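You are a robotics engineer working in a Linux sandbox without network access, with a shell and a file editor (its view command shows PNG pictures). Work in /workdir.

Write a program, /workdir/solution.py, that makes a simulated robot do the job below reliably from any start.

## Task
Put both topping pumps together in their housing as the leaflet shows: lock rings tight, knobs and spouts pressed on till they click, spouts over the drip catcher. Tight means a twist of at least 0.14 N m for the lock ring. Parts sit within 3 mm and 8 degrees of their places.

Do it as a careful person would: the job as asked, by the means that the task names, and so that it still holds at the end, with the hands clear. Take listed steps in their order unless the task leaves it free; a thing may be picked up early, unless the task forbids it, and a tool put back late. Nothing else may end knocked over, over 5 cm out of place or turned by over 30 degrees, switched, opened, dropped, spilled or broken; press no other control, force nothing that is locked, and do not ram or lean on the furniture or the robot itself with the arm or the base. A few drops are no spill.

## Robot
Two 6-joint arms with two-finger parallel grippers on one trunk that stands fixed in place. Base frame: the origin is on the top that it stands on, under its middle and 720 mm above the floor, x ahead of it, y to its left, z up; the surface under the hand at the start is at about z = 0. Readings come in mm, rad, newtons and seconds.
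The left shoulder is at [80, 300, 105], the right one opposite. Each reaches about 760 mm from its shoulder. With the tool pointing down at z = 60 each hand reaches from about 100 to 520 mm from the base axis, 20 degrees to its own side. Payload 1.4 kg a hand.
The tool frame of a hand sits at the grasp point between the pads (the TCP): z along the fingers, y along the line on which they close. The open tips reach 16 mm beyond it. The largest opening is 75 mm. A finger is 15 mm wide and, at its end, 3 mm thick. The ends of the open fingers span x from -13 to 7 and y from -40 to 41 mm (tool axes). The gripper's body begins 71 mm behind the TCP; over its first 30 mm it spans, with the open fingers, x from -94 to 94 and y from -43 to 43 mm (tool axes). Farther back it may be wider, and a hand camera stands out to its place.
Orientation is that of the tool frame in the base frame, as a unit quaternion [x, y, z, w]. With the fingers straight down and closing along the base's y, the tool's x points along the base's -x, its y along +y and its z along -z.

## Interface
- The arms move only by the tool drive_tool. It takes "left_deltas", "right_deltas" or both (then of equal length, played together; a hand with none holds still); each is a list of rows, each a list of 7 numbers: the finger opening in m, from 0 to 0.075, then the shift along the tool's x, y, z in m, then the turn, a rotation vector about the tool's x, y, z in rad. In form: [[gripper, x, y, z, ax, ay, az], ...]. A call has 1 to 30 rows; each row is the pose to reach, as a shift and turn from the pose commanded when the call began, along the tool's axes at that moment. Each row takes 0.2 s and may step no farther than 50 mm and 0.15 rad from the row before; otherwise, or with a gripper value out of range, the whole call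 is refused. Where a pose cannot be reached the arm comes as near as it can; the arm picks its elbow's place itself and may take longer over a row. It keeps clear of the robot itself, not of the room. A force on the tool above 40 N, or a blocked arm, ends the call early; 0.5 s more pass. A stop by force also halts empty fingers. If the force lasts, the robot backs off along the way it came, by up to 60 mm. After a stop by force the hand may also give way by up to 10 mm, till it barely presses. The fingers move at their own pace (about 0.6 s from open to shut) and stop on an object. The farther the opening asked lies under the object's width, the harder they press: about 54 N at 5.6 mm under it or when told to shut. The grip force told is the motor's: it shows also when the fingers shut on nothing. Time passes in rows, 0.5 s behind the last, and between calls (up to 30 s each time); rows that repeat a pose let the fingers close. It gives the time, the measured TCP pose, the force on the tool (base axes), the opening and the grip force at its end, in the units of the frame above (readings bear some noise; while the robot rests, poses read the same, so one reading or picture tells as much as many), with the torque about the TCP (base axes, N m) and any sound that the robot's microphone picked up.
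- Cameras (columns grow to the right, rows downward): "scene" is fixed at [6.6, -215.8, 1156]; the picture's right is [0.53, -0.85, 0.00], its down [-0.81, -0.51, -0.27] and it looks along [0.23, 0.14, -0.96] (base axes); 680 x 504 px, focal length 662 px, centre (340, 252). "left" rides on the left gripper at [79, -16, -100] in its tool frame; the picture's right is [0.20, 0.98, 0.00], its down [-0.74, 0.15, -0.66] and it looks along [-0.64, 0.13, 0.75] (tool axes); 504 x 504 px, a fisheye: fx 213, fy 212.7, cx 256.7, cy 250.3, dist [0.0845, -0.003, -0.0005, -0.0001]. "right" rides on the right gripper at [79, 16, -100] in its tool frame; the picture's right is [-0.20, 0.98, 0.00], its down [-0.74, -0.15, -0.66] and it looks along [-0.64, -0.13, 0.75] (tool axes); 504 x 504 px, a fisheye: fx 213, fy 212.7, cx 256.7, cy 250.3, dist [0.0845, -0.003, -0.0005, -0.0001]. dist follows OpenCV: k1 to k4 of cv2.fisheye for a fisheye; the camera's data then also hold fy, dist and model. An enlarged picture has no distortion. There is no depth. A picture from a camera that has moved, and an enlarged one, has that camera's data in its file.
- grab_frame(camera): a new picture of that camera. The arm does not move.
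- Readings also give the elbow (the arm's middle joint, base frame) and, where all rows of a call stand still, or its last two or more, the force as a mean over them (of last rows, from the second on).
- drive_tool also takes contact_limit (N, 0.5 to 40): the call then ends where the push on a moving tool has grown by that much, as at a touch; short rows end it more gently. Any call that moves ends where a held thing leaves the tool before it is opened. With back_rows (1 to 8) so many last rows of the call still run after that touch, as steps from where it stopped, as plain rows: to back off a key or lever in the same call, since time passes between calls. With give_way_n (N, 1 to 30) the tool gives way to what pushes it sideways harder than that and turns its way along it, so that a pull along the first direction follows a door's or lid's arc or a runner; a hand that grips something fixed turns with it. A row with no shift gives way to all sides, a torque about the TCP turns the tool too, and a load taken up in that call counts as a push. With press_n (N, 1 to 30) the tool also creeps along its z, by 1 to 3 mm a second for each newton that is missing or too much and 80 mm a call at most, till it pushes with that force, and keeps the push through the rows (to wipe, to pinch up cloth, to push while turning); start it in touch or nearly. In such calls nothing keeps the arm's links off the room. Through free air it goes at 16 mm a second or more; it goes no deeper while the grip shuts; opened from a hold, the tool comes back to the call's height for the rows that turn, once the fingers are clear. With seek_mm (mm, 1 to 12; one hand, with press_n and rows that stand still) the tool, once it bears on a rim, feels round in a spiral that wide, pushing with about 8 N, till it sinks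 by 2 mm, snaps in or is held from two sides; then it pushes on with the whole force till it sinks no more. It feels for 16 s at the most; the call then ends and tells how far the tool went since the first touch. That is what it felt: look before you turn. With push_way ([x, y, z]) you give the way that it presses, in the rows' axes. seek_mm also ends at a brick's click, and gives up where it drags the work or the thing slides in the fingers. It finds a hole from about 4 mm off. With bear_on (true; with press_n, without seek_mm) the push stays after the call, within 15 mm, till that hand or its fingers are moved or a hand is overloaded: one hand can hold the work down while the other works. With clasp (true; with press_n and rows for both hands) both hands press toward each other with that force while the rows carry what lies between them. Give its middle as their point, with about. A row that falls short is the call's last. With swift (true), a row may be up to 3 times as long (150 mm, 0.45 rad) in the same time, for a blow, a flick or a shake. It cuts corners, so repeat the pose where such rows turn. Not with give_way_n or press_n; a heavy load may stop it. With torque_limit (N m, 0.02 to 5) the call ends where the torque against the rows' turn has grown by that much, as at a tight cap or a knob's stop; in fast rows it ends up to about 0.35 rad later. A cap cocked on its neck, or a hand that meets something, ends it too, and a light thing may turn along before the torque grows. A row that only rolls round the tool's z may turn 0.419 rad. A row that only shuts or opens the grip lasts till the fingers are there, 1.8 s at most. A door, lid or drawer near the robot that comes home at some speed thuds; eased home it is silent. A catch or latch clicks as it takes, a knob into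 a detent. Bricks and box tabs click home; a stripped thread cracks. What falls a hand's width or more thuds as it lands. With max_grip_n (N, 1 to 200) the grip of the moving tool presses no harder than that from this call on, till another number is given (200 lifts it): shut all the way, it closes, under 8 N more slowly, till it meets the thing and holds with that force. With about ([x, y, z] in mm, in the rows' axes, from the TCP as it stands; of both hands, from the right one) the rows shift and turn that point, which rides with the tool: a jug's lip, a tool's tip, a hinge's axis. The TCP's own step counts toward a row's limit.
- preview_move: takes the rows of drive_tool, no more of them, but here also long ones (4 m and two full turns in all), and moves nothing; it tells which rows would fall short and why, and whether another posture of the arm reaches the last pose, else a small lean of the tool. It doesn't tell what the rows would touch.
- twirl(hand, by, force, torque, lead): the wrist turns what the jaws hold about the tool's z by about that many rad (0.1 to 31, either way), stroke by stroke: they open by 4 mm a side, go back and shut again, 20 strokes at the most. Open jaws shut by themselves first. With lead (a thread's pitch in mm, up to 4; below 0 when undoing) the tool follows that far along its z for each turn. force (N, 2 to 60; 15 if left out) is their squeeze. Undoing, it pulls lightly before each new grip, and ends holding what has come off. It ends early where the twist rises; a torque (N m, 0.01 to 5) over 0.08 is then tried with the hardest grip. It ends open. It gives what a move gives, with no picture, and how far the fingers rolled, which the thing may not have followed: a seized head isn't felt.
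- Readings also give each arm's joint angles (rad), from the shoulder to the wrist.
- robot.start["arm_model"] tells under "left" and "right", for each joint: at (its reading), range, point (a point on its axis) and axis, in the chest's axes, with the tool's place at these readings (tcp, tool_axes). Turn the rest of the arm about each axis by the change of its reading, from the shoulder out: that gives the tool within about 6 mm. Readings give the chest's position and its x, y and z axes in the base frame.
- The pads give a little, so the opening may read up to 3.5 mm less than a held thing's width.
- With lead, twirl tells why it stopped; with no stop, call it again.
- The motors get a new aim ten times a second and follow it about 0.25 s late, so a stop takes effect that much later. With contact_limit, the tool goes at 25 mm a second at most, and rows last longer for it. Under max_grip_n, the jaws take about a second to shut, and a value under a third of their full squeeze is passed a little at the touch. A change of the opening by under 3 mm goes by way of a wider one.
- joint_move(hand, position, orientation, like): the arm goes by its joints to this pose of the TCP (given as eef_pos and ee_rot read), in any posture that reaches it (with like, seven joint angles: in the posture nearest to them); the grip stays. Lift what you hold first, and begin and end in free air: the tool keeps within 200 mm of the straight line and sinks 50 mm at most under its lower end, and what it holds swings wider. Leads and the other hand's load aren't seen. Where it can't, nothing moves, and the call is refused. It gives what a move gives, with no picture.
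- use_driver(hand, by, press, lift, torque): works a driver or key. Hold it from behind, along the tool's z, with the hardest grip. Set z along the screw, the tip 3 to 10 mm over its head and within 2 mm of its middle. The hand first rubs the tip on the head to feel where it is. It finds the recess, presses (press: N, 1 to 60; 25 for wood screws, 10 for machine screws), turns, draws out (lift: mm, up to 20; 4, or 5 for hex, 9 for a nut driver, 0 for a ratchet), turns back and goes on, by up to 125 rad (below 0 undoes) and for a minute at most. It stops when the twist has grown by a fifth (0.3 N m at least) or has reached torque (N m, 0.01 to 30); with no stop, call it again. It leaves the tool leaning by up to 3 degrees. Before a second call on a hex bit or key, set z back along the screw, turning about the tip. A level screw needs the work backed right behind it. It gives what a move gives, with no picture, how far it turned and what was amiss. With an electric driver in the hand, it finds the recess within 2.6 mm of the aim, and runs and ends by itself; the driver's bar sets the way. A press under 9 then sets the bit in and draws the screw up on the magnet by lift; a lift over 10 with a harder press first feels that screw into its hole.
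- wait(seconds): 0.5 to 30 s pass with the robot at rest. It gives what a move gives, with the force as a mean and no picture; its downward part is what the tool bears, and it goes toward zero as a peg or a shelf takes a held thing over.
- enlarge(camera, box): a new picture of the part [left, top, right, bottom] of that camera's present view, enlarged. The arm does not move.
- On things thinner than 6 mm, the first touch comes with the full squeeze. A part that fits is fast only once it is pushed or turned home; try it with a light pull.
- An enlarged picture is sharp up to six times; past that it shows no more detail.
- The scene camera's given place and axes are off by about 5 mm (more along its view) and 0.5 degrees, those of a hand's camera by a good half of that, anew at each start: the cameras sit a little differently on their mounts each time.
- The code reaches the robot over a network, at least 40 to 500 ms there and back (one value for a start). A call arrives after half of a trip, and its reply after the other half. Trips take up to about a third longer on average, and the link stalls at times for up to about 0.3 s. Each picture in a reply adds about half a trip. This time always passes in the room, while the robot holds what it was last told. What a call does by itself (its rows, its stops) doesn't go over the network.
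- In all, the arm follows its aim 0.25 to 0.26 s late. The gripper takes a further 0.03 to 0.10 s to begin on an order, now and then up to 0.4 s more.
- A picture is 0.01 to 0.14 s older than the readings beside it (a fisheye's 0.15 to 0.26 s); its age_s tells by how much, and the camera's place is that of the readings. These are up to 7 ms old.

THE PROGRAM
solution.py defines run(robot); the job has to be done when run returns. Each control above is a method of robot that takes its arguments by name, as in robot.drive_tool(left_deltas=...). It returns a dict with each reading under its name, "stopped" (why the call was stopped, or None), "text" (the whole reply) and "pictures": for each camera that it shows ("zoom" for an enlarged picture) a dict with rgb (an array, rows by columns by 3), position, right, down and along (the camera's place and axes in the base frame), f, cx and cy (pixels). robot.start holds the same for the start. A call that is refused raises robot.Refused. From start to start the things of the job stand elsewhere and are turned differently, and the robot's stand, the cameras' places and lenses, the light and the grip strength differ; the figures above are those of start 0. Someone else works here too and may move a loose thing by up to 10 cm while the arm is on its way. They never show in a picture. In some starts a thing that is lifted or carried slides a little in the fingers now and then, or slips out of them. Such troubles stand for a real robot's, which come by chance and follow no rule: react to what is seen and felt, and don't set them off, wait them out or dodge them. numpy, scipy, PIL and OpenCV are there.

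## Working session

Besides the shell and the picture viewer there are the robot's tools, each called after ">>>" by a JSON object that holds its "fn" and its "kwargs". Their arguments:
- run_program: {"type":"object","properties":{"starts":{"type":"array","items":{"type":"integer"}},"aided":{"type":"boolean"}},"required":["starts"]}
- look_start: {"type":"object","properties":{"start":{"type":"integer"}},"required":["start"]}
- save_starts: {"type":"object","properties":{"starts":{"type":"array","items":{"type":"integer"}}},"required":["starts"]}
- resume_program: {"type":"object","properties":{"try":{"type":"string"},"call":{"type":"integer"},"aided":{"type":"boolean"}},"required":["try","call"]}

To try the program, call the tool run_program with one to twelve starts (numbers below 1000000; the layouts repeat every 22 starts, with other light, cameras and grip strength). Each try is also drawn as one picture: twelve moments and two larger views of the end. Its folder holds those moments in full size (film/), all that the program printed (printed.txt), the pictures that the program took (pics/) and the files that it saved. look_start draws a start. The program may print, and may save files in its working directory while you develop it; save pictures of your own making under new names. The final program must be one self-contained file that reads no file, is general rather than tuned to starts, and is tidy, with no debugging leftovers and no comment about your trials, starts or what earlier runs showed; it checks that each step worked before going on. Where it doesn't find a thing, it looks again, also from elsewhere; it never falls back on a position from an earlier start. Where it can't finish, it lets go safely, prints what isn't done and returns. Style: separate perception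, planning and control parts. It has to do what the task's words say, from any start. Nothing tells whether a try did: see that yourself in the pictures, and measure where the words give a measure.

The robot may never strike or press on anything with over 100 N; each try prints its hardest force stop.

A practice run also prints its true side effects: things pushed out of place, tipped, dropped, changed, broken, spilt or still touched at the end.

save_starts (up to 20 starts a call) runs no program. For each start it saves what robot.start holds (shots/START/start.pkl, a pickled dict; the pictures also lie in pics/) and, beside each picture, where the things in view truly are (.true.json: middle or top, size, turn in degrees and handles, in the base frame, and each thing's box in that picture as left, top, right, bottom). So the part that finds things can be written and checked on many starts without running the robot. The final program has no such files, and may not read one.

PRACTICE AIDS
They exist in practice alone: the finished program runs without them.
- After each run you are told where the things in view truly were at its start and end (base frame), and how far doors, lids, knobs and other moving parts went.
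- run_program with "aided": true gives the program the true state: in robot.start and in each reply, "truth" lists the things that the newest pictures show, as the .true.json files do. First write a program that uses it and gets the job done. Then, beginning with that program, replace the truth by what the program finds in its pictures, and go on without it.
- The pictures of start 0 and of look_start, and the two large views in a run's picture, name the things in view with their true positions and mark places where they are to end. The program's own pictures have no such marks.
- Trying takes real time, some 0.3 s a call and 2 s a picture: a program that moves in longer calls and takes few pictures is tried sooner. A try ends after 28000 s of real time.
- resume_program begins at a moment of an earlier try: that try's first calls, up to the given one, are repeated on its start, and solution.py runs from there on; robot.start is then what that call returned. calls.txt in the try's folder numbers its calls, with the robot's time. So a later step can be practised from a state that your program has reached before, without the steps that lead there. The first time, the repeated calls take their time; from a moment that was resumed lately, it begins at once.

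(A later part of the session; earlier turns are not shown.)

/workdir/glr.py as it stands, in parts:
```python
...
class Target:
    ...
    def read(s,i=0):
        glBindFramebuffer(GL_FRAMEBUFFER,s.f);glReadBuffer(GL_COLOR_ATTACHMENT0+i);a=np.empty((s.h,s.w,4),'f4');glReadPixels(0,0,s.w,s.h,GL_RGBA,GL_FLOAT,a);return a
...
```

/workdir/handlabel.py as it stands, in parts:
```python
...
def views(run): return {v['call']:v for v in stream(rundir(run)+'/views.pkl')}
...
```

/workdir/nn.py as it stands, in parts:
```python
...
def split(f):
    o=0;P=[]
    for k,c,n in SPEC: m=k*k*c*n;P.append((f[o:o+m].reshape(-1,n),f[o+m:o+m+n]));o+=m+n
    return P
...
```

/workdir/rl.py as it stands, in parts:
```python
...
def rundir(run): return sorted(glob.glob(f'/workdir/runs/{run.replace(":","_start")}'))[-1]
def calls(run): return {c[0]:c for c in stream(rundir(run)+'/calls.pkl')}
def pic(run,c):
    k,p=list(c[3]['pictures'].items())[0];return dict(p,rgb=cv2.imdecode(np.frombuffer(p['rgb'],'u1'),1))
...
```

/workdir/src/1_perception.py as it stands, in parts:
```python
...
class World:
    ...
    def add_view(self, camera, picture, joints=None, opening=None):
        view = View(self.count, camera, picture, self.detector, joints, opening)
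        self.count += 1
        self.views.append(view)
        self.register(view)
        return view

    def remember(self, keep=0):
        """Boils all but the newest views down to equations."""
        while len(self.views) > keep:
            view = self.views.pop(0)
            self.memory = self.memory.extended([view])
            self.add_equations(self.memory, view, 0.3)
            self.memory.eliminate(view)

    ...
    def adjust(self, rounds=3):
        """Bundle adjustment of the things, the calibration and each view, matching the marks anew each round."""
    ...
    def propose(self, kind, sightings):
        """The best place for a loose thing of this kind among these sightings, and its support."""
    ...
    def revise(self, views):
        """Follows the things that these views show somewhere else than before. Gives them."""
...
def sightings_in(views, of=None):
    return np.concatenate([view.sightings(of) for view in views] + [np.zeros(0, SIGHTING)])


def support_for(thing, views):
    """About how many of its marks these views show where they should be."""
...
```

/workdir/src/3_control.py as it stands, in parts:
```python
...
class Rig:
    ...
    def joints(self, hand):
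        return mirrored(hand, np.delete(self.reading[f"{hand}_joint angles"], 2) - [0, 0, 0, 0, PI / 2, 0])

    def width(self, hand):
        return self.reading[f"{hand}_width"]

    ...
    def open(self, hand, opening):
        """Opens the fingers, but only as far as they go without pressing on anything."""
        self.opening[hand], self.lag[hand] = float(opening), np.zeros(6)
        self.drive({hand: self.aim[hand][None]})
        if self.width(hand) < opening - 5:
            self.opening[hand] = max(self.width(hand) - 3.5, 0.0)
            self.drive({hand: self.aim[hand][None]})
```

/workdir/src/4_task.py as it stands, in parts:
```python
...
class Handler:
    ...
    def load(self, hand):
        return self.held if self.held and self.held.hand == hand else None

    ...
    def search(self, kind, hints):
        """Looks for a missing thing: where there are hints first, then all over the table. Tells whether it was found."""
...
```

```bash
cd /workdir; cat rl.py; python3 rl.py 032:215 1201 1202 1203 1204 1214 1215 1216 -s=0.7 2>&1 | tail -3; cp /tmp/m.png /tmp/m1.png; sed -n 330,706p src/1_perception.py
```

```text
"loading of harness runs"
import os;os.environ.setdefault('OPENBLAS_NUM_THREADS','1')
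import pickle,glob,numpy as np,cv2,sys
from PIL import Image
def stream(f):
    f=open(f,'rb')
    while 1:
        try: yield pickle.load(f)
        except Exception: return
def rundir(run): return sorted(glob.glob(f'/workdir/runs/{run.replace(":","_start")}'))[-1]
def calls(run): return {c[0]:c for c in stream(rundir(run)+'/calls.pkl')}
def pic(run,c):
    k,p=list(c[3]['pictures'].items())[0];return dict(p,rgb=cv2.imdecode(np.frombuffer(p['rgb'],'u1'),1))
def draw(p,det,v=None,s=1.4,names=False):
    import sol
    V=sol.View(0,'',p,det,None,None);im=cv2.resize(p['rgb'],None,fx=s,fy=s,interpolation=cv2.INTER_CUBIC);P=lambda p:tuple(np.round(((p+.5)*s-.5)*16).astype(int).tolist())
    for d,x in zip(V.seen,sol.pixels_of(p,V.seen['ray'])):
        cv2.circle(im,P(x),22,(0,255,0) if d['trust']>.5 else(255,160,0),-1,cv2.LINE_AA,4)
        if names: cv2.putText(im,str(d['mark']),tuple((x*s+2).astype(int).tolist()),0,.35,(255,0,0))
    for kind,pose,h,f in v['things'] if v else []:
        X=sol.carry(np.linalg.inv(v['pose'])@pose,sol.SHAPES[kind].marks)
        for x in sol.pixels_of(p,X[sol.in_picture(p,X)]): cv2.circle(im,P(x),64,(255,0,255),1,cv2.LINE_AA,4)
    return im
if __name__=='__main__':
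    "rl.py RUN call... [-n names] [-p plain] [-s=scale]"
    import sol;from mont import mont
    run=sys.argv[1];C=calls(run);V={v['call']:v for v in stream(rundir(run)+'/views.pkl')};det=sol.Detector();N=[min(k for k in C if k>=int(a) and C[k][1] in('grab_frame','enlarge')) for a in sys.argv[2:] if a[0]!='-']
    s=([float(a[3:]) for a in sys.argv if a[:3]=='-s=']+[1.2])[0]
    ims=[cv2.resize(pic(run,C[n])['rgb'],None,fx=s,fy=s,interpolation=cv2.INTER_CUBIC) if '-p' in sys.argv else draw(pic(run,C[n]),det,V.get(n),s,'-n' in sys.argv) for n in N]
    mont(ims,'/tmp/m.png',min(len(ims),2 if len(ims)==4 else 3),labels=N)
        gain = np.linalg.solve(self.normal[np.ix_(gone, gone)] + 1e-4 * np.eye(6), tie).T
        self.normal, self.pull = self.normal[np.ix_(kept, kept)] - gain @ tie, self.pull[kept] - gain @ self.pull[gone]
        self.normal = (self.normal + self.normal.T) / 2
        del self.sizes[key]


class World:
    """All that the pictures have shown: where the things are, and where the cameras and hands truly were."""

    def __init__(self, mounts):
        self.detector = Detector()
        self.cameras = {"scene": SceneCamera(), **{hand: HandCamera(hand, mounts[hand]) for hand in HANDS}}
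        self.doubt = {name: np.eye(len(camera.values)) for name, camera in self.cameras.items()}
        self.memory = Equations({name: len(camera.values) for name, camera in self.cameras.items()})
        self.things, self.views = [], []
        self.count = self.last_loss = 0   # the number of views so far, and when a thing was last lost
        self.random = np.random.default_rng(0)

    def all(self, kind):
        return [thing for thing in self.things if thing.kind == kind]

    def missing(self):
        return [kind for kind, shape in SHAPES.items() if len(self.all(kind)) < shape.count]

    def add_view(self, camera, picture, joints=None, opening=None):
        view = View(self.count, camera, picture, self.detector, joints, opening)
        self.count += 1
        self.views.append(view)
        self.register(view)
        return view

    def remember(self, keep=0):
        """Boils all but the newest views down to equations."""
        while len(self.views) > keep:
            view = self.views.pop(0)
            self.memory = self.memory.extended([view])
            self.add_equations(self.memory, view, 0.3)
            self.memory.eliminate(view)

    def loosen(self, thing, pose=None, spread=None, since=None):
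        """The thing has moved, or may have: earlier pictures no longer hold it. Without a spread it rests."""
        self.memory.add([thing], *self.prior(thing)(thing.pose))
        self.memory.eliminate(thing)
        self.memory = self.memory.extended([thing])
        thing.pose = thing.pose if pose is None else pose
        thing.belief = spread and (thing.pose, spread)
        thing.since = self.count if since is None else since
        for view in self.views:
            view.matches.pop(thing, None)

    def admit(self, thing):
        self.things.append(thing)
        self.memory = self.memory.extended([thing])

    def forget(self, thing):
        self.loosen(thing)
        self.memory.eliminate(thing)
        self.things.remove(thing)
        self.last_loss = self.count

    def shelves(self):
        """The surfaces above the table that a part may lie on: each a pose and a solid."""
        return ([(board.pose, board.shape.solids[0]) for board in self.all("left board") + self.all("right board")]
                + [(body.pose, body.shape.solids[1]) for body in self.all("body") if body.fitted])

    def floor(self, points):
        """The height of what is under each point."""
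        height = np.zeros(points.shape[:-1])
        for pose, solid in self.shelves():
            over = (abs(carry(inv(pose), points)[..., :2] - solid[:2]) < solid[3:5]).all(-1)
            height[over] = pose[Z, 3] + solid[Z] + solid[3 + Z]
        return height

    def resting(self, shape):
        """The prior of a loose thing: it touches what is under it, and mostly rests in one of its usual ways."""
        def prior(pose):
            hull = carry(pose, shape.hull)
            foot = hull[hull[:, Z] < hull[:, Z].min() + 1]
            floors = self.floor(np.vstack([foot + (x, y, 0) for x in (-4, 4) for y in (-4, 4)])) * (not shape.flat)
            drops = floors - foot[:, Z].mean()
            rows = np.vstack([lever(foot - pose[:3, 3]).mean(0)[Z], np.eye(6)[3:5]])
            values = np.r_[drops[abs(drops).argmin()], np.cross(shape.nearest_rest(pose), UP)[:2]]
            astride = np.ptp(self.floor(hull[hull[:, Z] < hull[:, Z].min() + 10.5])) > 0
            tilt = 1e-4 if len(shape.marks) == 1 else np.hypot(0.12 if astride else 0.008, norm(values[1:]) / 1.8)
            spread = np.array([0.02, 1e-4, 1e-4] if shape.flat else [np.hypot(0.5, min(values[0], 0) / 1.8), tilt, tilt])
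            return rows / spread[:, None], values / spread
        return prior

    def prior(self, thing):
        return near_to(*thing.belief) if thing.belief else self.resting(thing.shape)

    def landmarks(self, view):
        """The marks of all things that stood still since this view: owners, numbers, kinds of mark, places."""
        things = [thing for thing in self.things if thing.since <= view.number and not thing.hand]
        return (np.array([thing for thing in things for _ in thing.shape.marks], object),
                np.array([i for thing in things for i in range(len(thing.shape.marks))], int),
                np.array([mark for thing in things for mark in thing.shape.mark_ids], int),
                np.vstack([carry(thing.pose, thing.shape.marks) for thing in things] + [np.zeros((0, 3))]))

    def locate(self, view):
        """Sets a view's pose from the calibration; gives its slopes by the shared and the view's own values."""
        camera = self.cameras[view.camera]
        values = np.r_[camera.values, view.own]
        values = np.vstack([values, values + 1e-4 * np.eye(len(values))])
        poses = camera.pose(view, values[:, :-6], values[:, -6:])
        view.pose = poses[0]
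        return step_between(poses[0], poses[1:]).T / 1e-4

    def register(self, view):
        """Matches a view's marks to the known things, however unsure the camera's pose still is."""
        view.own, view.matches = np.zeros(6), {}
        slopes = self.locate(view)
        doubt = slopes[:, :-6] @ self.doubt[view.camera] @ slopes[:, :-6].T + 2 * slopes[:, -6:] @ slopes[:, -6:].T
        doubt += np.diag([1] * 3 + [1e-5] * 3)
        _, _, marks, points = self.landmarks(view)
        seen = view.sightings()
        i, j = np.nonzero(marks[:, None] == seen["mark"])
        levers = lever(points[i] - view.pose[:3, 3])
        near = agreement(points[i], seen[j], 1.3 * np.sqrt(np.einsum("nij,jk,nik->n", levers, doubt, levers))) > 0.1
        points, seen, levers = points[i[near]], seen[j[near]], levers[near]
        if len(points) < 3:
            return
        weigh, error = ray_errors(points, seen, 1e3)
        rows = weigh @ levers
        normal, pull = 3e5 * np.swapaxes(rows, 1, 2) @ rows, 3e5 * np.einsum("nij,ni->nj", rows, error)
        picks = self.random.choice(len(points), (400, 3), p=seen["trust"] / seen["trust"].sum())
        steps = np.linalg.solve(normal[picks].sum(1) + inv(doubt), pull[picks].sum(1)[..., None])[..., 0]
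        steps[0] = 0
        poses = nudged(view.pose, steps)
        votes = agreement(carry(view.pose @ inv(poses), points), seen, 2.5) @ seen["trust"]
        view.pose = poses[np.argmax(votes - 0.1 * ((steps @ inv(doubt)) * steps).sum(1))]
        self.match(view, 3)
        view.own = np.linalg.lstsq(slopes[:, -6:], step_between(poses[0], view.pose))[0]

    def match(self, view, slack=1.5):
        owners, numbers, marks, points = self.landmarks(view)
        i, j, _ = best_pairs(points, marks, placed(view.seen, view.pose), slack)
        view.matches = {thing: (numbers[i][owners[i] == thing], j[owners[i] == thing])
                        for thing in dict.fromkeys(owners[i])}

    def adjust(self, rounds=3):
        """Bundle adjustment of the things, the calibration and each view, matching the marks anew each round."""
        for slack in np.linspace(1, 0, rounds):
            system = self.memory.extended(self.views)
            for name, camera in self.cameras.items():
                system.add([name], np.eye(len(camera.values)), -camera.values)
            for thing in self.things:
                system.add([thing], np.diag([0.01] * 3 + [1] * 3), np.zeros(6))
                if thing.shape.symmetry == 0:
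                    system.add([thing], np.r_[0, 0, 0, 1e3 * thing.pose[:3, Z]][None], np.zeros(1))
                if not thing.hand:
                    system.add([thing], *self.prior(thing)(thing.pose))
            for view in self.views:
                self.add_equations(system, view, slack)
            doubt = inv(system.normal)
            step = doubt @ system.pull
            self.memory.pull -= self.memory.normal @ step[:len(self.memory.pull)]
            for name, camera in self.cameras.items():
                columns = system.columns([name])
                camera.values, self.doubt[name] = camera.values + step[columns], doubt[np.ix_(columns, columns)]
            for thing in self.things:
                thing.pose = nudged(thing.pose, step[system.columns([thing])])
            for view in self.views:
                view.own = view.own + step[system.columns([view])]
                self.locate(view)
                self.match(view, 1.5 + slack)

    def add_equations(self, system, view, slack):
        """A view's equations in its camera's values, its own, and the steps of the things that it shows."""
        system.add([view], np.eye(6), -view.own)
        if view.opening is not None:
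            system.add([view.camera], *self.cameras[view.camera].fingertip_equations(view))
        if not view.matches:
            return
        slopes = self.locate(view)
        points = [carry(thing.pose, thing.shape.marks[i]) for thing, (i, _) in view.matches.items()]
        seen = placed(view.seen[np.concatenate([j for _, j in view.matches.values()])], view.pose)
        weigh, error = ray_errors(np.vstack(points), seen, slack)
        by_thing = block_diag(*[lever(p - thing.pose[:3, 3]).reshape(-1, 6) for p, thing in zip(points, view.matches)])
        rows = np.concatenate([-lever(np.vstack(points) - view.pose[:3, 3]) @ slopes,
                               by_thing.reshape(len(seen), 3, -1)], -1)
        system.add([view.camera, view, *view.matches], (weigh @ rows).reshape(3 * len(seen), -1), -error.ravel())

    def propose(self, kind, sightings):
        """The best place for a loose thing of this kind among these sightings, and its support."""
        shape, best, to_beat = SHAPES[kind], (None, 0.0), 0.0
        clear = sightings[np.isin(sightings["mark"], shape.mark_ids) & (sightings["trust"] > 0.2)]
        for pose in rough_poses(kind, clear)[:4]:
            pose, support = fit_pose(shape, pose, sightings, self.resting(shape))
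            if kind == "plunger" and support[0] < 0.15 * support[1] - 0.2:
                pose, support[0] = self.trace_rod(carry(pose, shape.marks)[1], clear[clear["mark"] == shape.mark_ids[1]])
            varied = (support > 0.25).sum() >= min(len(support), 5 if len(support) > 8 else 3 - shape.flat)
            varied &= kind != "housing" or support[-4:].sum() > 0.7   # the tray and the labels tell its front
            merit = np.sqrt(1 + 3 * support).sum()
            if kind in LOOKALIKE and fit_pose(SHAPES[LOOKALIKE[kind]], pose, sightings, self.resting(shape))[1][0] > support[0]:
                continue
            if varied and support.sum() > enough_support(shape) and merit > to_beat and not self.occupied(shape, pose):
                best, to_beat = (pose, support.sum()), 1.02 * merit
        return best

    def trace_rod(self, piston, sightings):
        """The pose of a lying plunger whose tip is hidden, from the rod's stripes in the pictures; and how clear they are."""
        poses = round_about(piston, 180) @ levelling(SHAPES["plunger"].rests[1]) @ shift(*-SHAPES["plunger"].marks[1])
        grids, stripes = carry(poses, np.mgrid[0:1, -7:8:2, 24:61:6].reshape(3, -1).T), [np.ones(len(poses))]
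        for view in self.views:
            if view.number in sightings["view"][agreement(piston, sightings, 3) > 0.3]:
                pixels = pixels_of(view.picture, carry(inv(view.pose), grids)).astype("f4")
                shades = cv2.remap(view.picture["rgb"], pixels, None, cv2.INTER_LINEAR).mean(2).reshape(len(poses), 8, -1)
                contrast = abs(np.median(np.diff(shades, axis=1), axis=2)).sum(1) + 30
                stripes.append(contrast / np.median(contrast))
        clearness = np.log(stripes).mean(0)
        return poses[clearness.argmax()], clearness.max() - 0.5

    def hints(self, kind):
        """Up to three places where stray marks of a kind of thing gather."""
        seen = sightings_in(self.views)
        seen = seen[np.isin(seen["mark"], SHAPES[kind].mark_ids) & (seen["ray"][:, Z] < -0.2)]
        spots, found = np.array([at_height(sighting, 25.0)[0] for sighting in seen]).reshape(-1, 3), []
        votes = agreement(spots[:, None], seen, 30) @ seen["trust"] * on_table(spots)
        while len(found) < 3 and votes.max(initial=0) > 0.6:
            found.append(spots[votes.argmax()])
            votes *= norm(spots - found[-1], axis=1) > 110
        return found

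    def occupied(self, shape, pose):
        """Whether a thing with this pose would lie within one of another kind."""
        middle = carry(pose, shape.middle[None])
        return any(solid_distance(carry(inv(other.pose), middle), other.shape.solids)[0] < (other.shape.radius < 80)
                   for other in self.things if other.shape is not shape and not (shape.flat or other.shape.flat))

    def discover(self, views, kinds=SHAPES):
        """Adds the things that are still missing, as far as these views show them."""
        for kind in kinds:
            while kind in self.missing():
                pose, _ = self.propose(kind, sightings_in(views))
                if pose is None:
                    break
                self.admit(Thing(kind, pose, views[0].number))
                for view in views:
                    self.match(view, 3)

    def revise(self, views):
        """Follows the things that these views show somewhere else than before. Gives them."""
        moved = []
        for thing in self.things:
            if thing.fitted or thing.hand or not any(view.covers(thing.middle) for view in views):
                continue
            seen = sightings_in(views, thing)
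            seen = seen[norm(np.cross(thing.middle - seen["origin"], seen["ray"]), axis=1) < 140 + 2 * thing.shape.radius]
            to_beat = 1.5 * support_for(thing, views) + 0.3
            if seen["trust"] @ np.isin(seen["mark"], thing.shape.mark_ids) < to_beat:
                continue
            pose, support = self.propose(thing.kind, seen)
            if support > to_beat and norm(carry(pose, thing.shape.middle[None]) - thing.middle) < 140 + thing.shape.radius:
                motion = pose @ inv(thing.pose)
                for part in self.things:
                    if part.fitted and thing.kind == "housing":
                        self.loosen(part, motion @ part.pose, SEATED, views[0].number)
                self.loosen(thing, pose, since=views[0].number)
                moved.append(thing)
                for view in views:
                    self.match(view, 3)
        return moved

    def follow(self, part, views, guesses):
        """Fits a part that isn't on the table. Gives each mark's support.

        Each guess is a pose and a prior; the first is the expected one."""
        seen = sightings_in(views, part)
        part.pose, best = fit_pose(part.shape, guesses[0][0], seen, guesses[0][1], (4, 4, 3, 2, 1.5, 1.5))
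        to_beat = 1.3 * best.sum() + 0.8
        for pose, prior in guesses:
            pose, support = fit_pose(part.shape, pose, seen, prior, FAR_SLACKS)
            if support.sum() > to_beat:
                part.pose, best, to_beat = pose, support, 1.1 * support.sum()
        for view in views:
            i, j, _ = best_pairs(carry(part.pose, part.shape.marks), part.shape.mark_ids, placed(view.seen, view.pose), 3)
            if part.hand:
                view.seen = np.delete(view.seen, j)
            self.match(view)
        return best

    def astray(self, part, seat, play, views, evidence):
        """The pose of a part that these views show off its seat with so much evidence, or None."""
        shape, seen = part.shape, sightings_in(views, part)
        seen = seen[norm(np.cross(part.middle - seen["origin"], seen["ray"]), axis=1) < 250]
        seated = fit_pose(shape, seat, seen, near_to(seat, np.array(SEATED) / 10), (0.6 * play,))[1].sum()
        near, near_support = fit_pose(shape, seat, seen, near_to(seat, ADRIFT), FAR_SLACKS)
        for pose, support in sorted([(near, near_support.sum() + 0.3), self.propose(part.kind, seen)], key=lambda p: -p[1]):
            if support > 1.6 * seated + evidence:
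                return pose
        return None


LOOKALIKE = {"brown knob": "red knob", "red knob": "brown knob"}
FAR_SLACKS = (20, 20, 14, 10, 8, 5, 3, 2, 1.5, 1.5)
# How far a part in the housing may be from where it is expected: three shifts and three turns.
SEATED = (1.5, 1.5, 1.0, 0.01, 0.01, 0.02)
SCREWED = (1.5, 1.5, 3.0, 0.01, 0.01, 0.02)
SWIVELLING = (1.5, 1.5, 1.0, 0.01, 0.01, 0.5)
ADRIFT = (5.0, 5.0, 5.0, 0.1, 0.1, 0.1)


def sightings_in(views, of=None):
    return np.concatenate([view.sightings(of) for view in views] + [np.zeros(0, SIGHTING)])


def support_for(thing, views):
    """About how many of its marks these views show where they should be."""
    support = 0.0
    for view in views:
        seen = view.sightings(thing)
        _, j, agree = best_pairs(carry(thing.pose, thing.shape.marks), thing.shape.mark_ids, seen, 1.5)
        support += agree @ seen["trust"][j]
    return support


def at_height(sighting, heights):
    return sighting["origin"] + np.outer((heights - sighting["origin"][Z]) / sighting["ray"][Z], sighting["ray"])


def enough_support(shape):
    return min(0.65 * len(shape.marks), 2.2)


def on_table(points):
    return (points[..., X] > -150) & (points[..., X] < 700) & (abs(points[..., Y]) < 900)


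def rough_poses(kind, sightings):
    """Poses of a thing for which many of these sightings vote, the best first."""
    shape, (turns, odds) = SHAPES[kind], trial_turns(kind)
    marks = carry(turns, shape.marks)
    heights = marks[..., Z] - carry(turns, shape.hull)[..., Z].min(1, keepdims=True)
    seeds, trials = sightings[sightings["ray"][:, Z] < -0.1], []
    rank = 3 * seeds["trust"] - seeds["ray"][:, Z]
    for _ in range(min(len(seeds), 9)):
        seed = seeds[rank.argmax()]
        rank[rank.argmax()] = -np.inf
        rank -= 0.5 * (seeds["mark"] == seed["mark"])
        ray = at_height(seed, np.arange(0, 270, 3.0))
        others = sightings[(sightings["mark"] == seed["mark"]) & (sightings["view"] != seed["view"])]
        crossing = ray[(agreement(ray[:, None], others, 3) @ others["trust"]).argmax(), Z]
        near = sightings[norm(np.cross(ray[::20, None] - sightings["origin"], sightings["ray"]), axis=2).min(0)
                         < 2 * shape.radius + 30]
        i, j = np.nonzero(shape.mark_ids[:, None] == near["mark"])
        groups = np.flatnonzero(np.diff(i, prepend=-1) | np.diff(near["view"][j], prepend=-1))
        for k in np.flatnonzero(shape.mark_ids == seed["mark"]):
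            for height in (heights[:, k] + 3, np.maximum(heights[:, k], crossing)):
                origins = at_height(seed, height) - marks[:, k]
                agree = agreement(marks[:, i] + origins[:, None], near[j], 4 + shape.radius / 12)
                votes = np.maximum.reduceat(agree * near["trust"][j], groups, axis=1).sum(1) * odds * on_table(origins)
                trials.append((votes.max(), shift(*origins[votes.argmax()]) @ turns[votes.argmax()]))
    poses = []
    for votes, pose in sorted(trials, key=lambda trial: -trial[0]):
        points = carry(pose, shape.marks)
        new = all(norm(points[:, None] - carry(other, shape.marks), axis=2).min(1).max() > 6 for other in poses)
        if new and votes > 0.4 * enough_support(shape):
            poses.append(pose)
    return poses


@cache
def trial_turns(kind):
    """Orientations to try for a thing, and how much each is to be expected."""
    shape = SHAPES[kind]
    ups = list(shape.rests)
    if len(shape.marks) == 1:
        return np.eye(4)[None], np.ones(1)
    if not shape.flat:
        ups += [(turn(Z, side) @ turn(Y, tilt))[:3, Z] for tilt in (0.1, 0.45, 0.9, 1.35, 1.8, 2.25)
                for side in np.arange(1 if shape.symmetry == 0 else 10) * PI / 5]
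    turns = turn(Z, np.arange(24) * PI / 12) @ np.array([levelling(up) for up in ups])[:, None]
    odds = [0.65 if i >= len(shape.rests) else 1 if up[Z] == ups[0][Z] else 0.8 for i, up in enumerate(ups)]
    return turns.reshape(-1, 4, 4), np.repeat(odds, 24)
```

View /tmp/m1.png

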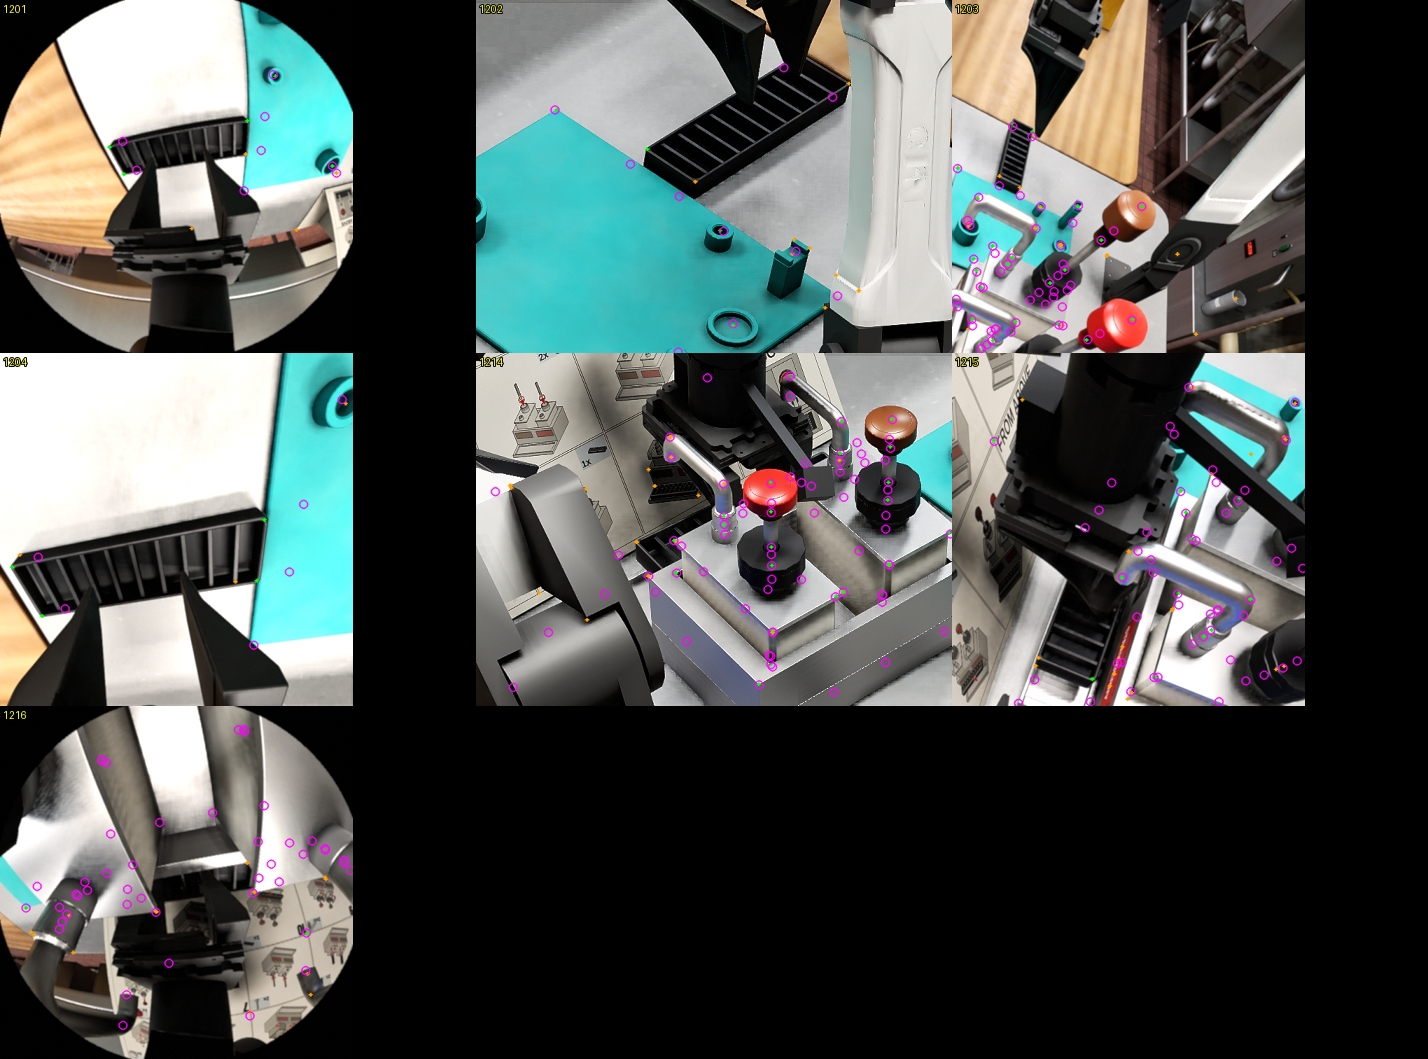

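```bash
cd /workdir; cat harness.py; cat t_survey.py; grep -n "def slips" -A22 src/1_perception.py; grep -n "def gripped" -A14 src/1_perception.py
```

```text
"dev harness: logs, checkpoints. cfg.json: until (kind or 'survey'), resume (checkpoint path), extra (module with go(job,W))"
import sys,os,time,pickle,json,traceback,io,shutil,numpy as np
import sol
from sol import *
np.set_printoptions(suppress=True,linewidth=200,precision=1)
NAME={'housing':'pump housing','catcher':'drip catcher','jar':'pump jar','body':'pump body','ball':'valve ball','spring':'return spring','plunger':'plunger','ring':'lock ring','brown knob':'pump knob','red knob':'pump knob','spout':'spout'}
LOG=None;DEPTH=0;W=None;JOB=None
def log(*a): print(f'{W.n:4d} {W.t:6.1f}'+' '*DEPTH,*a,file=LOG,flush=True)
def slim(r):
    r=dict(r);r['pictures']={k:dict(p,rgb=cv2.imencode('.png',np.asarray(p['rgb']))[1].tobytes()) for k,p in r.get('pictures',{}).items()};return r
class Wrap:
    def __init__(s,robot,start=None,n=0):
        s._r=robot;s.Refused=robot.Refused;s.start=start or robot.start;s.n=n;s.t=0;s.f=open('calls.pkl','wb');s.truth=robot.start.get('truth') or []
        pickle.dump((n,'start',{},s.start),s.f)
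    def __getattr__(s,name):
        def call(**kw):
            try: r=getattr(s._r,name)(**kw)
            except s.Refused as e: log('REFUSED',name,e);raise
            s.n+=1;s.t=r.get('time_s',s.t);pickle.dump((s.n,name,kw,slim(r)),s.f);s.f.flush()
            s.truth=r.get('truth') or []
            if name not in('grab_frame','enlarge'):
                for h in HANDS:
                    if h+'_deltas' in kw or kw.get('hand')==h:
                        o={k:v for k,v in kw.items() if 'deltas' not in k}
                        snd=[l for l in r['text'].split('\n') if not l.startswith(('left_','right_','left joints allow','right joints allow','time_s','chest','truth')) and l.strip()]
                        log('.',h[0],len(kw.get(h+'_deltas',[])),o or '',np.array(r[h+'_eef_pos']),'F',np.array(r.get(h+'_mean force',r[h+'_ft_force'])),'T',r[h+'_ft_torque'],'w',r[h+'_width'],r['stopped'] or '',' | '.join(snd)[:300])
            return r
        return call
def true_of(t):
    c=[u for u in W.truth if u['name']==NAME.get(t.kind)]
    if c:
        u=min(c,key=lambda u:norm(u['centre']-t.middle))
        if norm(u['centre']-t.middle)<60: return u
def gauge(world):
    "planar motion that takes truth into the world frame"
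    P=[(t.middle,np.array(u['centre'])) for t in world.things if not t.hand and t.kind!='spout' for u in [true_of(t)] if u]
    if len(P)<3: return np.eye(4)
    a,b=map(np.array,zip(*P));w=np.ones(len(a))
    for k in range(8):
        ma,mb=w@a/w.sum(),w@b/w.sum();A,B=a-ma,b-mb
        G=shift(*ma[:2])@turn(Z,np.arctan2(w@(B[:,0]*A[:,1]-B[:,1]*A[:,0]),w@(A*B)[:,:2].sum(1)))@shift(*-mb[:2])
        w=1/(1+(norm(carry(G,b)-a,axis=1)/2)**2)
    return G
def errors(world,least=0):
    G=gauge(world);out=[]
    for t in world.things:
        u=true_of(t)
        if u:
            e=t.middle-carry(G,np.array([u['centre']]))[0];d=np.degrees(lean(t.pose))
            if t.hand or norm(e)>least: out.append(f"{'*'*bool(t.hand)}{t.kind} {e} {d:.0f}/{u['tilt']}")
        elif not least or t.hand: out.append(f"{t.kind} @{t.middle.round()} {np.degrees(lean(t.pose)):.0f}")
    return '; '.join(out)
def show(a):
    if isinstance(a,Move): return f"<{a.part.kind} {a.hand} from {a.part.middle.round()} to {a.place.pose[:3,3].round()} w{a.grasp['width']} g{a.grasp['pose'][:3,3]} gz{a.grasp['pose'][:3,2]} tilt {180-np.degrees(lean(a.take)):.0f}/{180-np.degrees(lean(a.give)):.0f}>"
    if isinstance(a,(Thing,Step)): return a.kind
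    if isinstance(a,np.ndarray): return str(a[:3,3] if a.shape==(4,4) else a) if a.size<17 else '..'
    return str(a) if isinstance(a,(str,int,float,bool,np.number,np.bool_)) else '_'
class Saver(pickle.Pickler):
    def persistent_id(s,o):
        if isinstance(o,Wrap): return 'robot'
        if isinstance(o,Detector): return 'det'
        if isinstance(o,np.ndarray) and o.dtype==np.uint8 and o.ndim==3: return o.shape
class Loader(pickle.Unpickler):
    def persistent_load(s,k): return W if k=='robot' else Detector() if k=='det' else np.broadcast_to(np.uint8(0),k)
def load(path): Assembly.setbacks=0;return Loader(open(path,'rb')).load()
def checkpoint(job): Saver(open(f'ck{W.n}.pkl','wb')).dump(job)
def trace(cls,name,before=None,after=None):
    f=getattr(cls,name,None)
    if not f: return
    def g(self,*a,**k):
        global DEPTH
        if before: before(self)
        log(name,*map(show,a));DEPTH+=1;t0=time.process_time()
        try: r=f(self,*a,**k)
        except Setback as e:
            if not getattr(e,'told',0): log('SETBACK',e);e.told=1
            raise
        finally: DEPTH-=1
        if after: after(self,r)
        if isinstance(r,(bool,np.bool_,float,str)) and r is not True: log('->',name,r)
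        return r
    setattr(cls,name,g)
def dump_view(world,v):
    pickle.dump(dict(call=v.call,cam=v.camera,pose=v.pose,n=sum(len(i) for i,j in v.matches.values()),opening=v.width,tools=v.tools,mount=world.cameras[v.camera].mount if v.camera!='scene' else None,
        things=[(t.kind,t.pose if t in world.things and t.since<=v.number and not t.hand else p,h,f) for t,p,h,f in v.snap]+[(t.kind,t.pose,None,t.fitted) for t in world.things if t.since<=v.number and all(t is not s[0] for s in v.snap)]),VF);VF.flush()
def instrument():
    for n in 'travel back_off inspect search post_watcher take let_go align set_down put_in insert check_seat recover clear_hands press_home stroke lower approach slip_in hand_over'.split()+CFG.get('trace',[]): trace(Assembly,n)
    def snap(s,views):
        for v in views: v.snap=[(t,t.pose,t.hand,t.fitted) for t in s.world.things]
        log('seen',[f'{v.camera[0]}{sum(len(i) for i,j in v.matches.values())}' for v in views],errors(s.world,3),f'ev {s.held.evidence:.1f}' if s.held else '')
    trace(Assembly,'look',after=snap)
    def done(s,r):
        if 'leaflet' in s.world.missing() and CFG.get('hack'):
            m=np.mean([t.middle for t in s.world.things if 'board' in t.kind],0);t=Thing('leaflet',shift(m[0]+260,m[1])@turn(Z,-PI/2),s.world.count);s.world.things.append(t);s.world.memory=s.world.memory.extended([t])
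        log('survey',to_step(gauge(s.world))*[1,1,1,1e3,1e3,1e3],errors(s.world),'MISSING',s.world.missing());checkpoint(s)
        if CFG.get('until')=='survey': raise Stop
    trace(Assembly,'survey',after=done)
    trace(Assembly,'make_move',before=checkpoint);trace(Assembly,'tighten',before=checkpoint);trace(Assembly,'point_spout',before=checkpoint)
    for n in CFG.get('ck',[]): trace(Assembly,n,before=checkpoint)
    f=Assembly.persist
    def persist(s,kind,*a):
        if kind==CFG.get('until'): raise Stop
        try: return f(s,kind,*a)
        except Setback:
            if not CFG.get('skip') or kind=='hands': raise
            log('SETBACK GIVEUP',kind);print('GIVEUP',kind)
            if len(a)>1: return
            st=next(filter(s.open_sides,STEPS));gone=s.open_sides(st);dead={st.kind}
            for x in STEPS:
                if x.base in dead or x.kind=='ring' and 'plunger' in dead: dead.add(x.kind)
                if x.kind in dead: x.sides=tuple(y for y in x.sides if y not in gone)
    Assembly.persist=persist
    if 'steps' in CFG: STEPS[:]=[replace(s,sides=tuple(x for x in s.sides if x in CFG.get('sides',(-1,0,1)))) for s in STEPS if s.kind in CFG['steps']]
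    av=World.add_view
    def add_view(w,*a,**k):
        v=av(w,*a,**k);v.call=W.n;v.snap=[(t,t.pose,t.hand,t.fitted) for t in w.things if w.count>40];v.tools={h:(JOB.rig.joints(h),JOB.rig.width(h)) for h in HANDS};v.width=None if v.camera=='scene' else JOB.rig.width(v.camera);return v
    World.add_view=add_view
    rm=World.remember
    def remember(w,keep=0):
        for v in w.views[:len(w.views)-keep]*(len(w.views)>keep): dump_view(w,v)
        rm(w,keep)
    World.remember=remember
    pm=sol.plan_move
    def plan(*a,**k):
        t0=time.process_time();m=pm(*a,**k);log('plan',show(m),f'{time.process_time()-t0:.1f}s');return m
    sol.plan_move=plan
class Stop(Exception): pass
def run(robot):
    global LOG,W,CFG,VF,JOB
    CFG=json.load(open('/workdir/cfg.json'));LOG=open('log.txt','w');VF=open('views.pkl','wb');instrument()
    if CFG.get('resume'):
        p='/workdir/runs/'+CFG['resume'];W=Wrap(robot,pickle.load(open(os.path.dirname(p)+'/calls.pkl','rb'))[3],int(p.split('/ck')[1][:-4]));JOB=job=load(p);job.rig.reading={**job.rig.reading,**robot.start};Assembly.survey=lambda s:None
    else: W=Wrap(robot);JOB=job=Assembly(W)
    Detector.QUARTER_TURNS=CFG.get('turns',(0,1,2,3))
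    if 'patience' in CFG: Assembly.PATIENCE=CFG['patience']
    try:
        if CFG.get('extra'): __import__(CFG['extra']).go(job,W,log)
        else: job.assemble()
    except Stop: pass
    except Exception: traceback.print_exc(file=LOG);print(traceback.format_exc().splitlines()[-1])
    try:
        if CFG.get('until')!='survey': job.recover();job.persist('hands',job.clear_hands)
    except Exception: traceback.print_exc(file=LOG)
    job.world.remember();log('END cpu',time.process_time(),len(job.fitted));print('done',len(job.done),'fitted',len(job.fitted),'missing',job.world.missing())
"t_survey.py RUN:START...: replays the survey offline; prints errors over 3 mm / 5 deg against the truth"
from rl import *
import sol,harness,time
from sol import *
class Fake:
    Refused=KeyError
    def __init__(s,C): s.C=C;s.n=0;s.start=C[0][3]
    def __getattr__(s,name):
        def call(**kw):
            s.n+=1
            while s.C[s.n][1]!=name: s.n+=1
            r=dict(s.C[s.n][3]);r['pictures']={k:dict(p,rgb=cv2.imdecode(np.frombuffer(p['rgb'],'u1'),1)) for k,p in r['pictures'].items()};return r
        return call
def replay(run):
    C={}
    for c in stream(rundir(run)+'/calls.pkl'):
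        C[c[0]]=c
        if c[0]>40: break
    job=Assembly(Fake(C));job.survey();T=[]
    for n in range(job.rig.robot.n,-1,-1):
        for u in C[n][3].get('truth') or []:
            if u['name'] in harness.NAME.values() and not any(u['name']==t['name'] and norm(np.subtract(u['centre'],t['centre']))<15 for t in T): T.append(u)
    return job,T
if __name__=='__main__':
  for run in sys.argv[1:]:
    t0=time.process_time();job,T=replay(run);harness.W=type('W',(),dict(truth=T));G=harness.gauge(job.world);out=[];E=[]
    for t in job.world.things:
        if t.kind not in harness.NAME: continue
        u=harness.true_of(t)
        if not u: out.append(f'FALSE? {t.kind} {t.middle.round()}');continue
        T=[x for x in T if x is not u];e=t.middle-carry(G,np.array([u['centre']]))[0];d=np.degrees(lean(t.pose));E.append(norm(e))
        if norm(e)>3.5 or t.kind!='ball' and min(abs(d-u['tilt']),abs(180-d-u['tilt']) if t.kind=='spring' else 99)>5: out.append(f"{t.kind} {e} {d:.0f}/{u['tilt']}")
    print(run,f'{time.process_time()-t0:.0f}s rms {np.median(E):.2f}','; '.join(out),job.world.missing(),[(u['name'],u['centre'],u['tilt']) for u in T],flush=True)
223:def slips(tool, in_hand):
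224-    """A part's pose in the fingers, and those into which it may have turned or sunk between the pads."""
225-    pivot = np.eye(3)[Y]
226-    axes = [axis for axis in in_hand[:3, Y:3].T if abs(axis[Y]) < 0.3][-1:]
227-    axes += [pivot] + [np.cross(axis, pivot) for axis in axes]
228-    turns = [0 * UP] + [angle * axis for axis in axes for angle in (0.25, -0.25, 0.5, -0.5, 0.8, -0.8)]
229-    sunk = [np.r_[-depth * tool[Z, :3] * [1, 0, 1], 0, 0, 0] for depth in (12, 24)]
230-    return shift(z=8) @ to_pose(np.vstack([np.c_[np.zeros((len(turns), 3)), turns], sunk])) @ shift(z=-8) @ in_hand
231-
232-
233-class SceneCamera:
234-    """How the fixed camera differs from its given place."""
235-    SPREAD = np.array([8, 8, 12, 0.012, 0.012, 0.012])
236-
237-    def __init__(self):
238-        self.values = np.zeros(6)
239-
240-    def pose(self, view, values, own):
241-        return view.given @ to_pose((values + 0.002 * own) * self.SPREAD)
242-
243-
244-class HandCamera:
245-    """How an arm and its camera differ from their readings."""
212:def gripped(tool, in_hand):
213-    """The prior of a held part: it sits in the fingers as before, unless it is clearly seen to have slid."""
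214-    def prior(pose):
215-        implied = pose @ inv(in_hand)
216-        error = to_step(inv(tool) @ implied)
217-        rows = np.kron(np.eye(2), tool[:3, :3].T) @ np.vstack([lever((implied - pose)[None, :3, 3])[0], np.eye(6)[3:]])
218-        spread = np.hypot([1.6, 1, 1.6, 0.015, 0.045, 0.02], error / 2)
219-        return rows / spread[:, None], -error / spread
220-    return prior
221-
222-
223-def slips(tool, in_hand):
224-    """A part's pose in the fingers, and those into which it may have turned or sunk between the pads."""
225-    pivot = np.eye(3)[Y]
226-    axes = [axis for axis in in_hand[:3, Y:3].T if abs(axis[Y]) < 0.3][-1:]
```

```bash
cd /workdir; cat > t_look.py <<'E'
"t_look.py RUN:START ck kind a-b c-d...: replays groups of pictures as looks, from a checkpoint"
from rl import *
import sol,harness
from sol import *
np.set_printoptions(suppress=True,precision=2,linewidth=200)
run,ck,kind=sys.argv[1:4];C=calls(run);job=harness.load(f'{rundir(run)}/ck{ck}.pkl');w=job.world
for g in sys.argv[4:]:
    a,b=map(int,(g.split('-')*2)[:2]);views=[];w.remember(keep=5)
    for n in range(a,b+1):
        if C[n][1] not in('grab_frame','enlarge'): continue
        job.rig.reading=C[max(k for k in C if k<n and C[k][1]=='drive_tool')][3];cam=C[n][2]['camera']
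        views.append(w.add_view(cam,pic(run,C[n]),*(() if cam=='scene' else (job.rig.joints(cam),job.rig.width(cam)))))
    w.adjust();before=[(t.middle,round(support_for(t,views),2),[round(support_for(t,[v]),2) for v in views]) for t in w.all(kind)]
    p,s=w.propose(kind,sightings_in(views,w.all(kind)[0]))
    m=w.revise(views);w.adjust()
    print(g,before,'proposal',None if p is None else p[:3,3],round(s,2),'moved',[(t.kind,t.middle) for t in m])
E
python3 t_look.py 032:215 1198 catcher 1201 1202-1205 1207
```

```text
1201 [(array([ 349.54, -505.74,    8.72]), np.float64(0.0), [np.float64(0.0)])] proposal [ 352.45 -527.87   -0.2 ] 3.0 moved [('catcher', array([ 352.53, -528.06,    9.36]))]
1202-1205 [(array([ 352.75, -527.79,    9.  ]), np.float64(9.97), [np.float64(1.52), np.float64(1.67), np.float64(3.79), np.float64(3.0)])] proposal [ 352.75 -527.79   -0.45] 9.96 moved []
1207 [(array([ 352.82, -527.96,    8.92]), np.float64(2.31), [np.float64(2.31)])] proposal [ 352.79 -528.39   -0.23] 2.31 moved []
```

```bash
cd /workdir; python3 - <<'E'
import glob,re
for d in sorted(glob.glob('runs/02[3-9]_start*')+glob.glob('runs/032_start*')):
    try: L=open(d+'/log.txt').read().split('\n')
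    except: continue
    on=False;out=[]
    for l in L:
        if 'put_in' in l:
            on='put_in spout' in l
            if on: out.append('| '+re.search(r'w[\d.]+',l)[0]+' t'+re.search(r'tilt \d+/(\d+)',l)[1])
        if 'make_move' in l: on=False
        if on:
            if m:=re.search(r'-> lower ([-\d.]+)',l): out.append(f'L{float(m[1]):.0f}')
            if m:=re.search(r'first touch: (\[.*?\])',l): out.append('seek'+m[1].replace(' ',''))
            if 'snap' in l: out.append('SNAP')
            if 'SETBACK' in l: out.append('X')
    print(d[5:],' '.join(out)[:420])
E
grep -n "def joint_give" -A12 src/0_models.py
```

```text
023_start133 | w17.0 t60 L3 SNAP | w10.8 t47 L3 SNAP
023_start137 | w17.0 t75 seek[4.7,-3.1,-7.7] L2 X | w15.6 t79 seek[-1.6,5.7,-9.5] L-0 SNAP | w10.6 t20 SNAP L1
023_start139 | w17.0 t59 seek[-3.1,3.7,-9.8] SNAP L1 | w10.6 t29 SNAP L2
023_start143 | w17.0 t60 L2 SNAP | w17.0 t90 seek[0.4,1.4,-8.1] SNAP L1
023_start144 | w10.8 t17 L3 SNAP | w10.7 t24 L2 SNAP
023_start148 | w17.0 t90 seek[-0.1,1.3,-7.8] L3 SNAP | w10.8 t47 seek[-2.7,-1.4,-6.2] L-4 X | w10.8 t46 L2 SNAP
023_start151 | w10.6 t17 SNAP L1
023_start153 | w17.0 t75 L3 SNAP | w17.0 t60 L3 X | w12.0 t20 SNAP L3
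024_start157 | w12.0 t88 seek[1.9,0.6,-6.8] SNAP L-1 | w10.6 t38 L3 SNAP
024_start160 | w17.0 t75 seek[-0.9,3.6,-9.7] SNAP L-1 | w10.3 t47 L2 SNAP
024_start163 | w17.0 t75 seek[0.1,2.9,-8.7] SNAP L0 | w10.2 t20 L2 SNAP
024_start164 | w17.0 t52 L1 SNAP | w10.7 t33 L1 SNAP
024_start167 | w17.0 t60 seek[-0.4,-5.2,-9.6] L1 SNAP | w17.0 t75 L2 SNAP
024_start168 | w17.0 t52 L2 SNAP | w10.6 t40 L4 SNAP
024_start169 | w10.6 t29 L2 SNAP | w12.0 t89 L3 SNAP
024_start171 | w17.0 t60 L2 SNAP | w17.0 t60 seek[1.0,4.4,-9.9] L-1 SNAP
025_start156 | w17.0 t90 L3 SNAP | w17.0 t60 L1 SNAP
025_start158 | w10.6 t20 L1 SNAP | w10.5 t35 SNAP L-1
025_start161 | w17.0 t60 L2 SNAP | w10.6 t30 L2 SNAP
025_start165 | w17.0 t60 seek[0.2,1.4,-7.8] L2 SNAP | w17.0 t90 seek[0.0,-0.6,-0.7] SNAP L0
025_start172 | w17.0 t75 L2 SNAP | w10.8 t57 L1 SNAP
025_start173 | w10.9 t17 L3 SNAP | w12.0 t24 SNAP L2
025_start174 | w17.0 t59 seek[0.1,-1.8,-9.0] SNAP L1 | w10.7 t45 seek[-2.1,0.6,-2.1] SNAP L-0
025_start175 | w17.0 t75 seek[0.4,1.3,-0.7] SNAP L1 | w17.0 t60 L1 SNAP
027_start193 | w12.0 t20 seek[1.0,-2.8,-10.0] SNAP L1 | w10.3 t30 SNAP L2
027_start210 | w10.8 t18 L3 SNAP | w15.2 t20 L2 SNAP
028_start210 
029_start210 
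032_start184 | w17.0 t75 seek[0.8,-1.4,-0.8] SNAP L0 | w10.7 t24 L1 SNAP
032_start187 | w17.0 t60 seek[0.1,-5.9,-8.3] L1 SNAP | w17.0 t90 seek[-1.1,3.2,-9.7] L-0 SNAP
032_start190 | w17.0 t51 L3 SNAP | w10.4 t32 L4 SNAP
032_start191 | w17.0 t60 seek[1.6,-3.8,-2.6] L8 seek[0.4,-5.3,-10.1] L-1 SNAP | w12.0 t89 seek[0.9,-0.6,-7.5] SNAP L-1
032_start192 | w17.0 t90 seek[0.1,-0.9,-0.9] SNAP L2 | w10.8 t49 seek[1.2,-0.7,0.0] SNAP L-2
032_start199 | w17.0 t60 seek[-0.2,-2.6,-9.2] SNAP L1 | w10.8 t40 seek[3.8,0.9,-10.0] L0 X | w10.8 t40 seek[4.6,-1.7,-9.4] L2 X | w10.8 t41 seek[3.9,-2.3,-9.5] L2 X | w10.8 t41 seek[3.8,-2.0,-9.2] L2 X | w10.8 t41 seek[4.5,-2.8,-9.6] L2 X | w10.8 t41 seek[4.5,7.4,-10.1] L2 X | w10.8 t40 seek[2.7,-2.6,-9.6] L3 X | w10.8 t42 seek[3.7,-3.3,-9.6] L2 X X
032_start215 | w17.0 t60 seek[0.1,-4.7,-0.4] L1 SNAP | w17.0 t60 L1 SNAP
032_start232 | w12.0 t88 X | w15.8 t45 X | w15.8 t59 seek[-1.7,-3.8,-8.4] L3 SNAP | w10.7 t24 L3 SNAP
138:def joint_give(hand, joints, force):
139-    """How far the soft joints give under a force at the TCP."""
140-    *links, tool = link_poses(hand, joints)
141-    return np.stack([np.cross(link[..., :3, axis], (tool - link)[..., :3, 3]) @ force
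142-                     for link, axis in zip(links, JOINT_AXES)], -1) / JOINT_STIFFNESS
143-
144-
145-def solve_joints(hand, tool):
146-    """Joint angles for tool poses, with the elbow up; NaN beyond reach."""
147-    wrist = tool[..., :3, 3] - tool[..., :3, :3] @ WRIST_TO_TCP - SHOULDER[hand]
148-    swing = np.arctan2(wrist[..., Y], wrist[..., X])
149-    local = turn(Z, -swing) @ tool
150-    pitch = np.arctan2(local[..., X, Z], local[..., Z, Z]) % (2 * PI)
```

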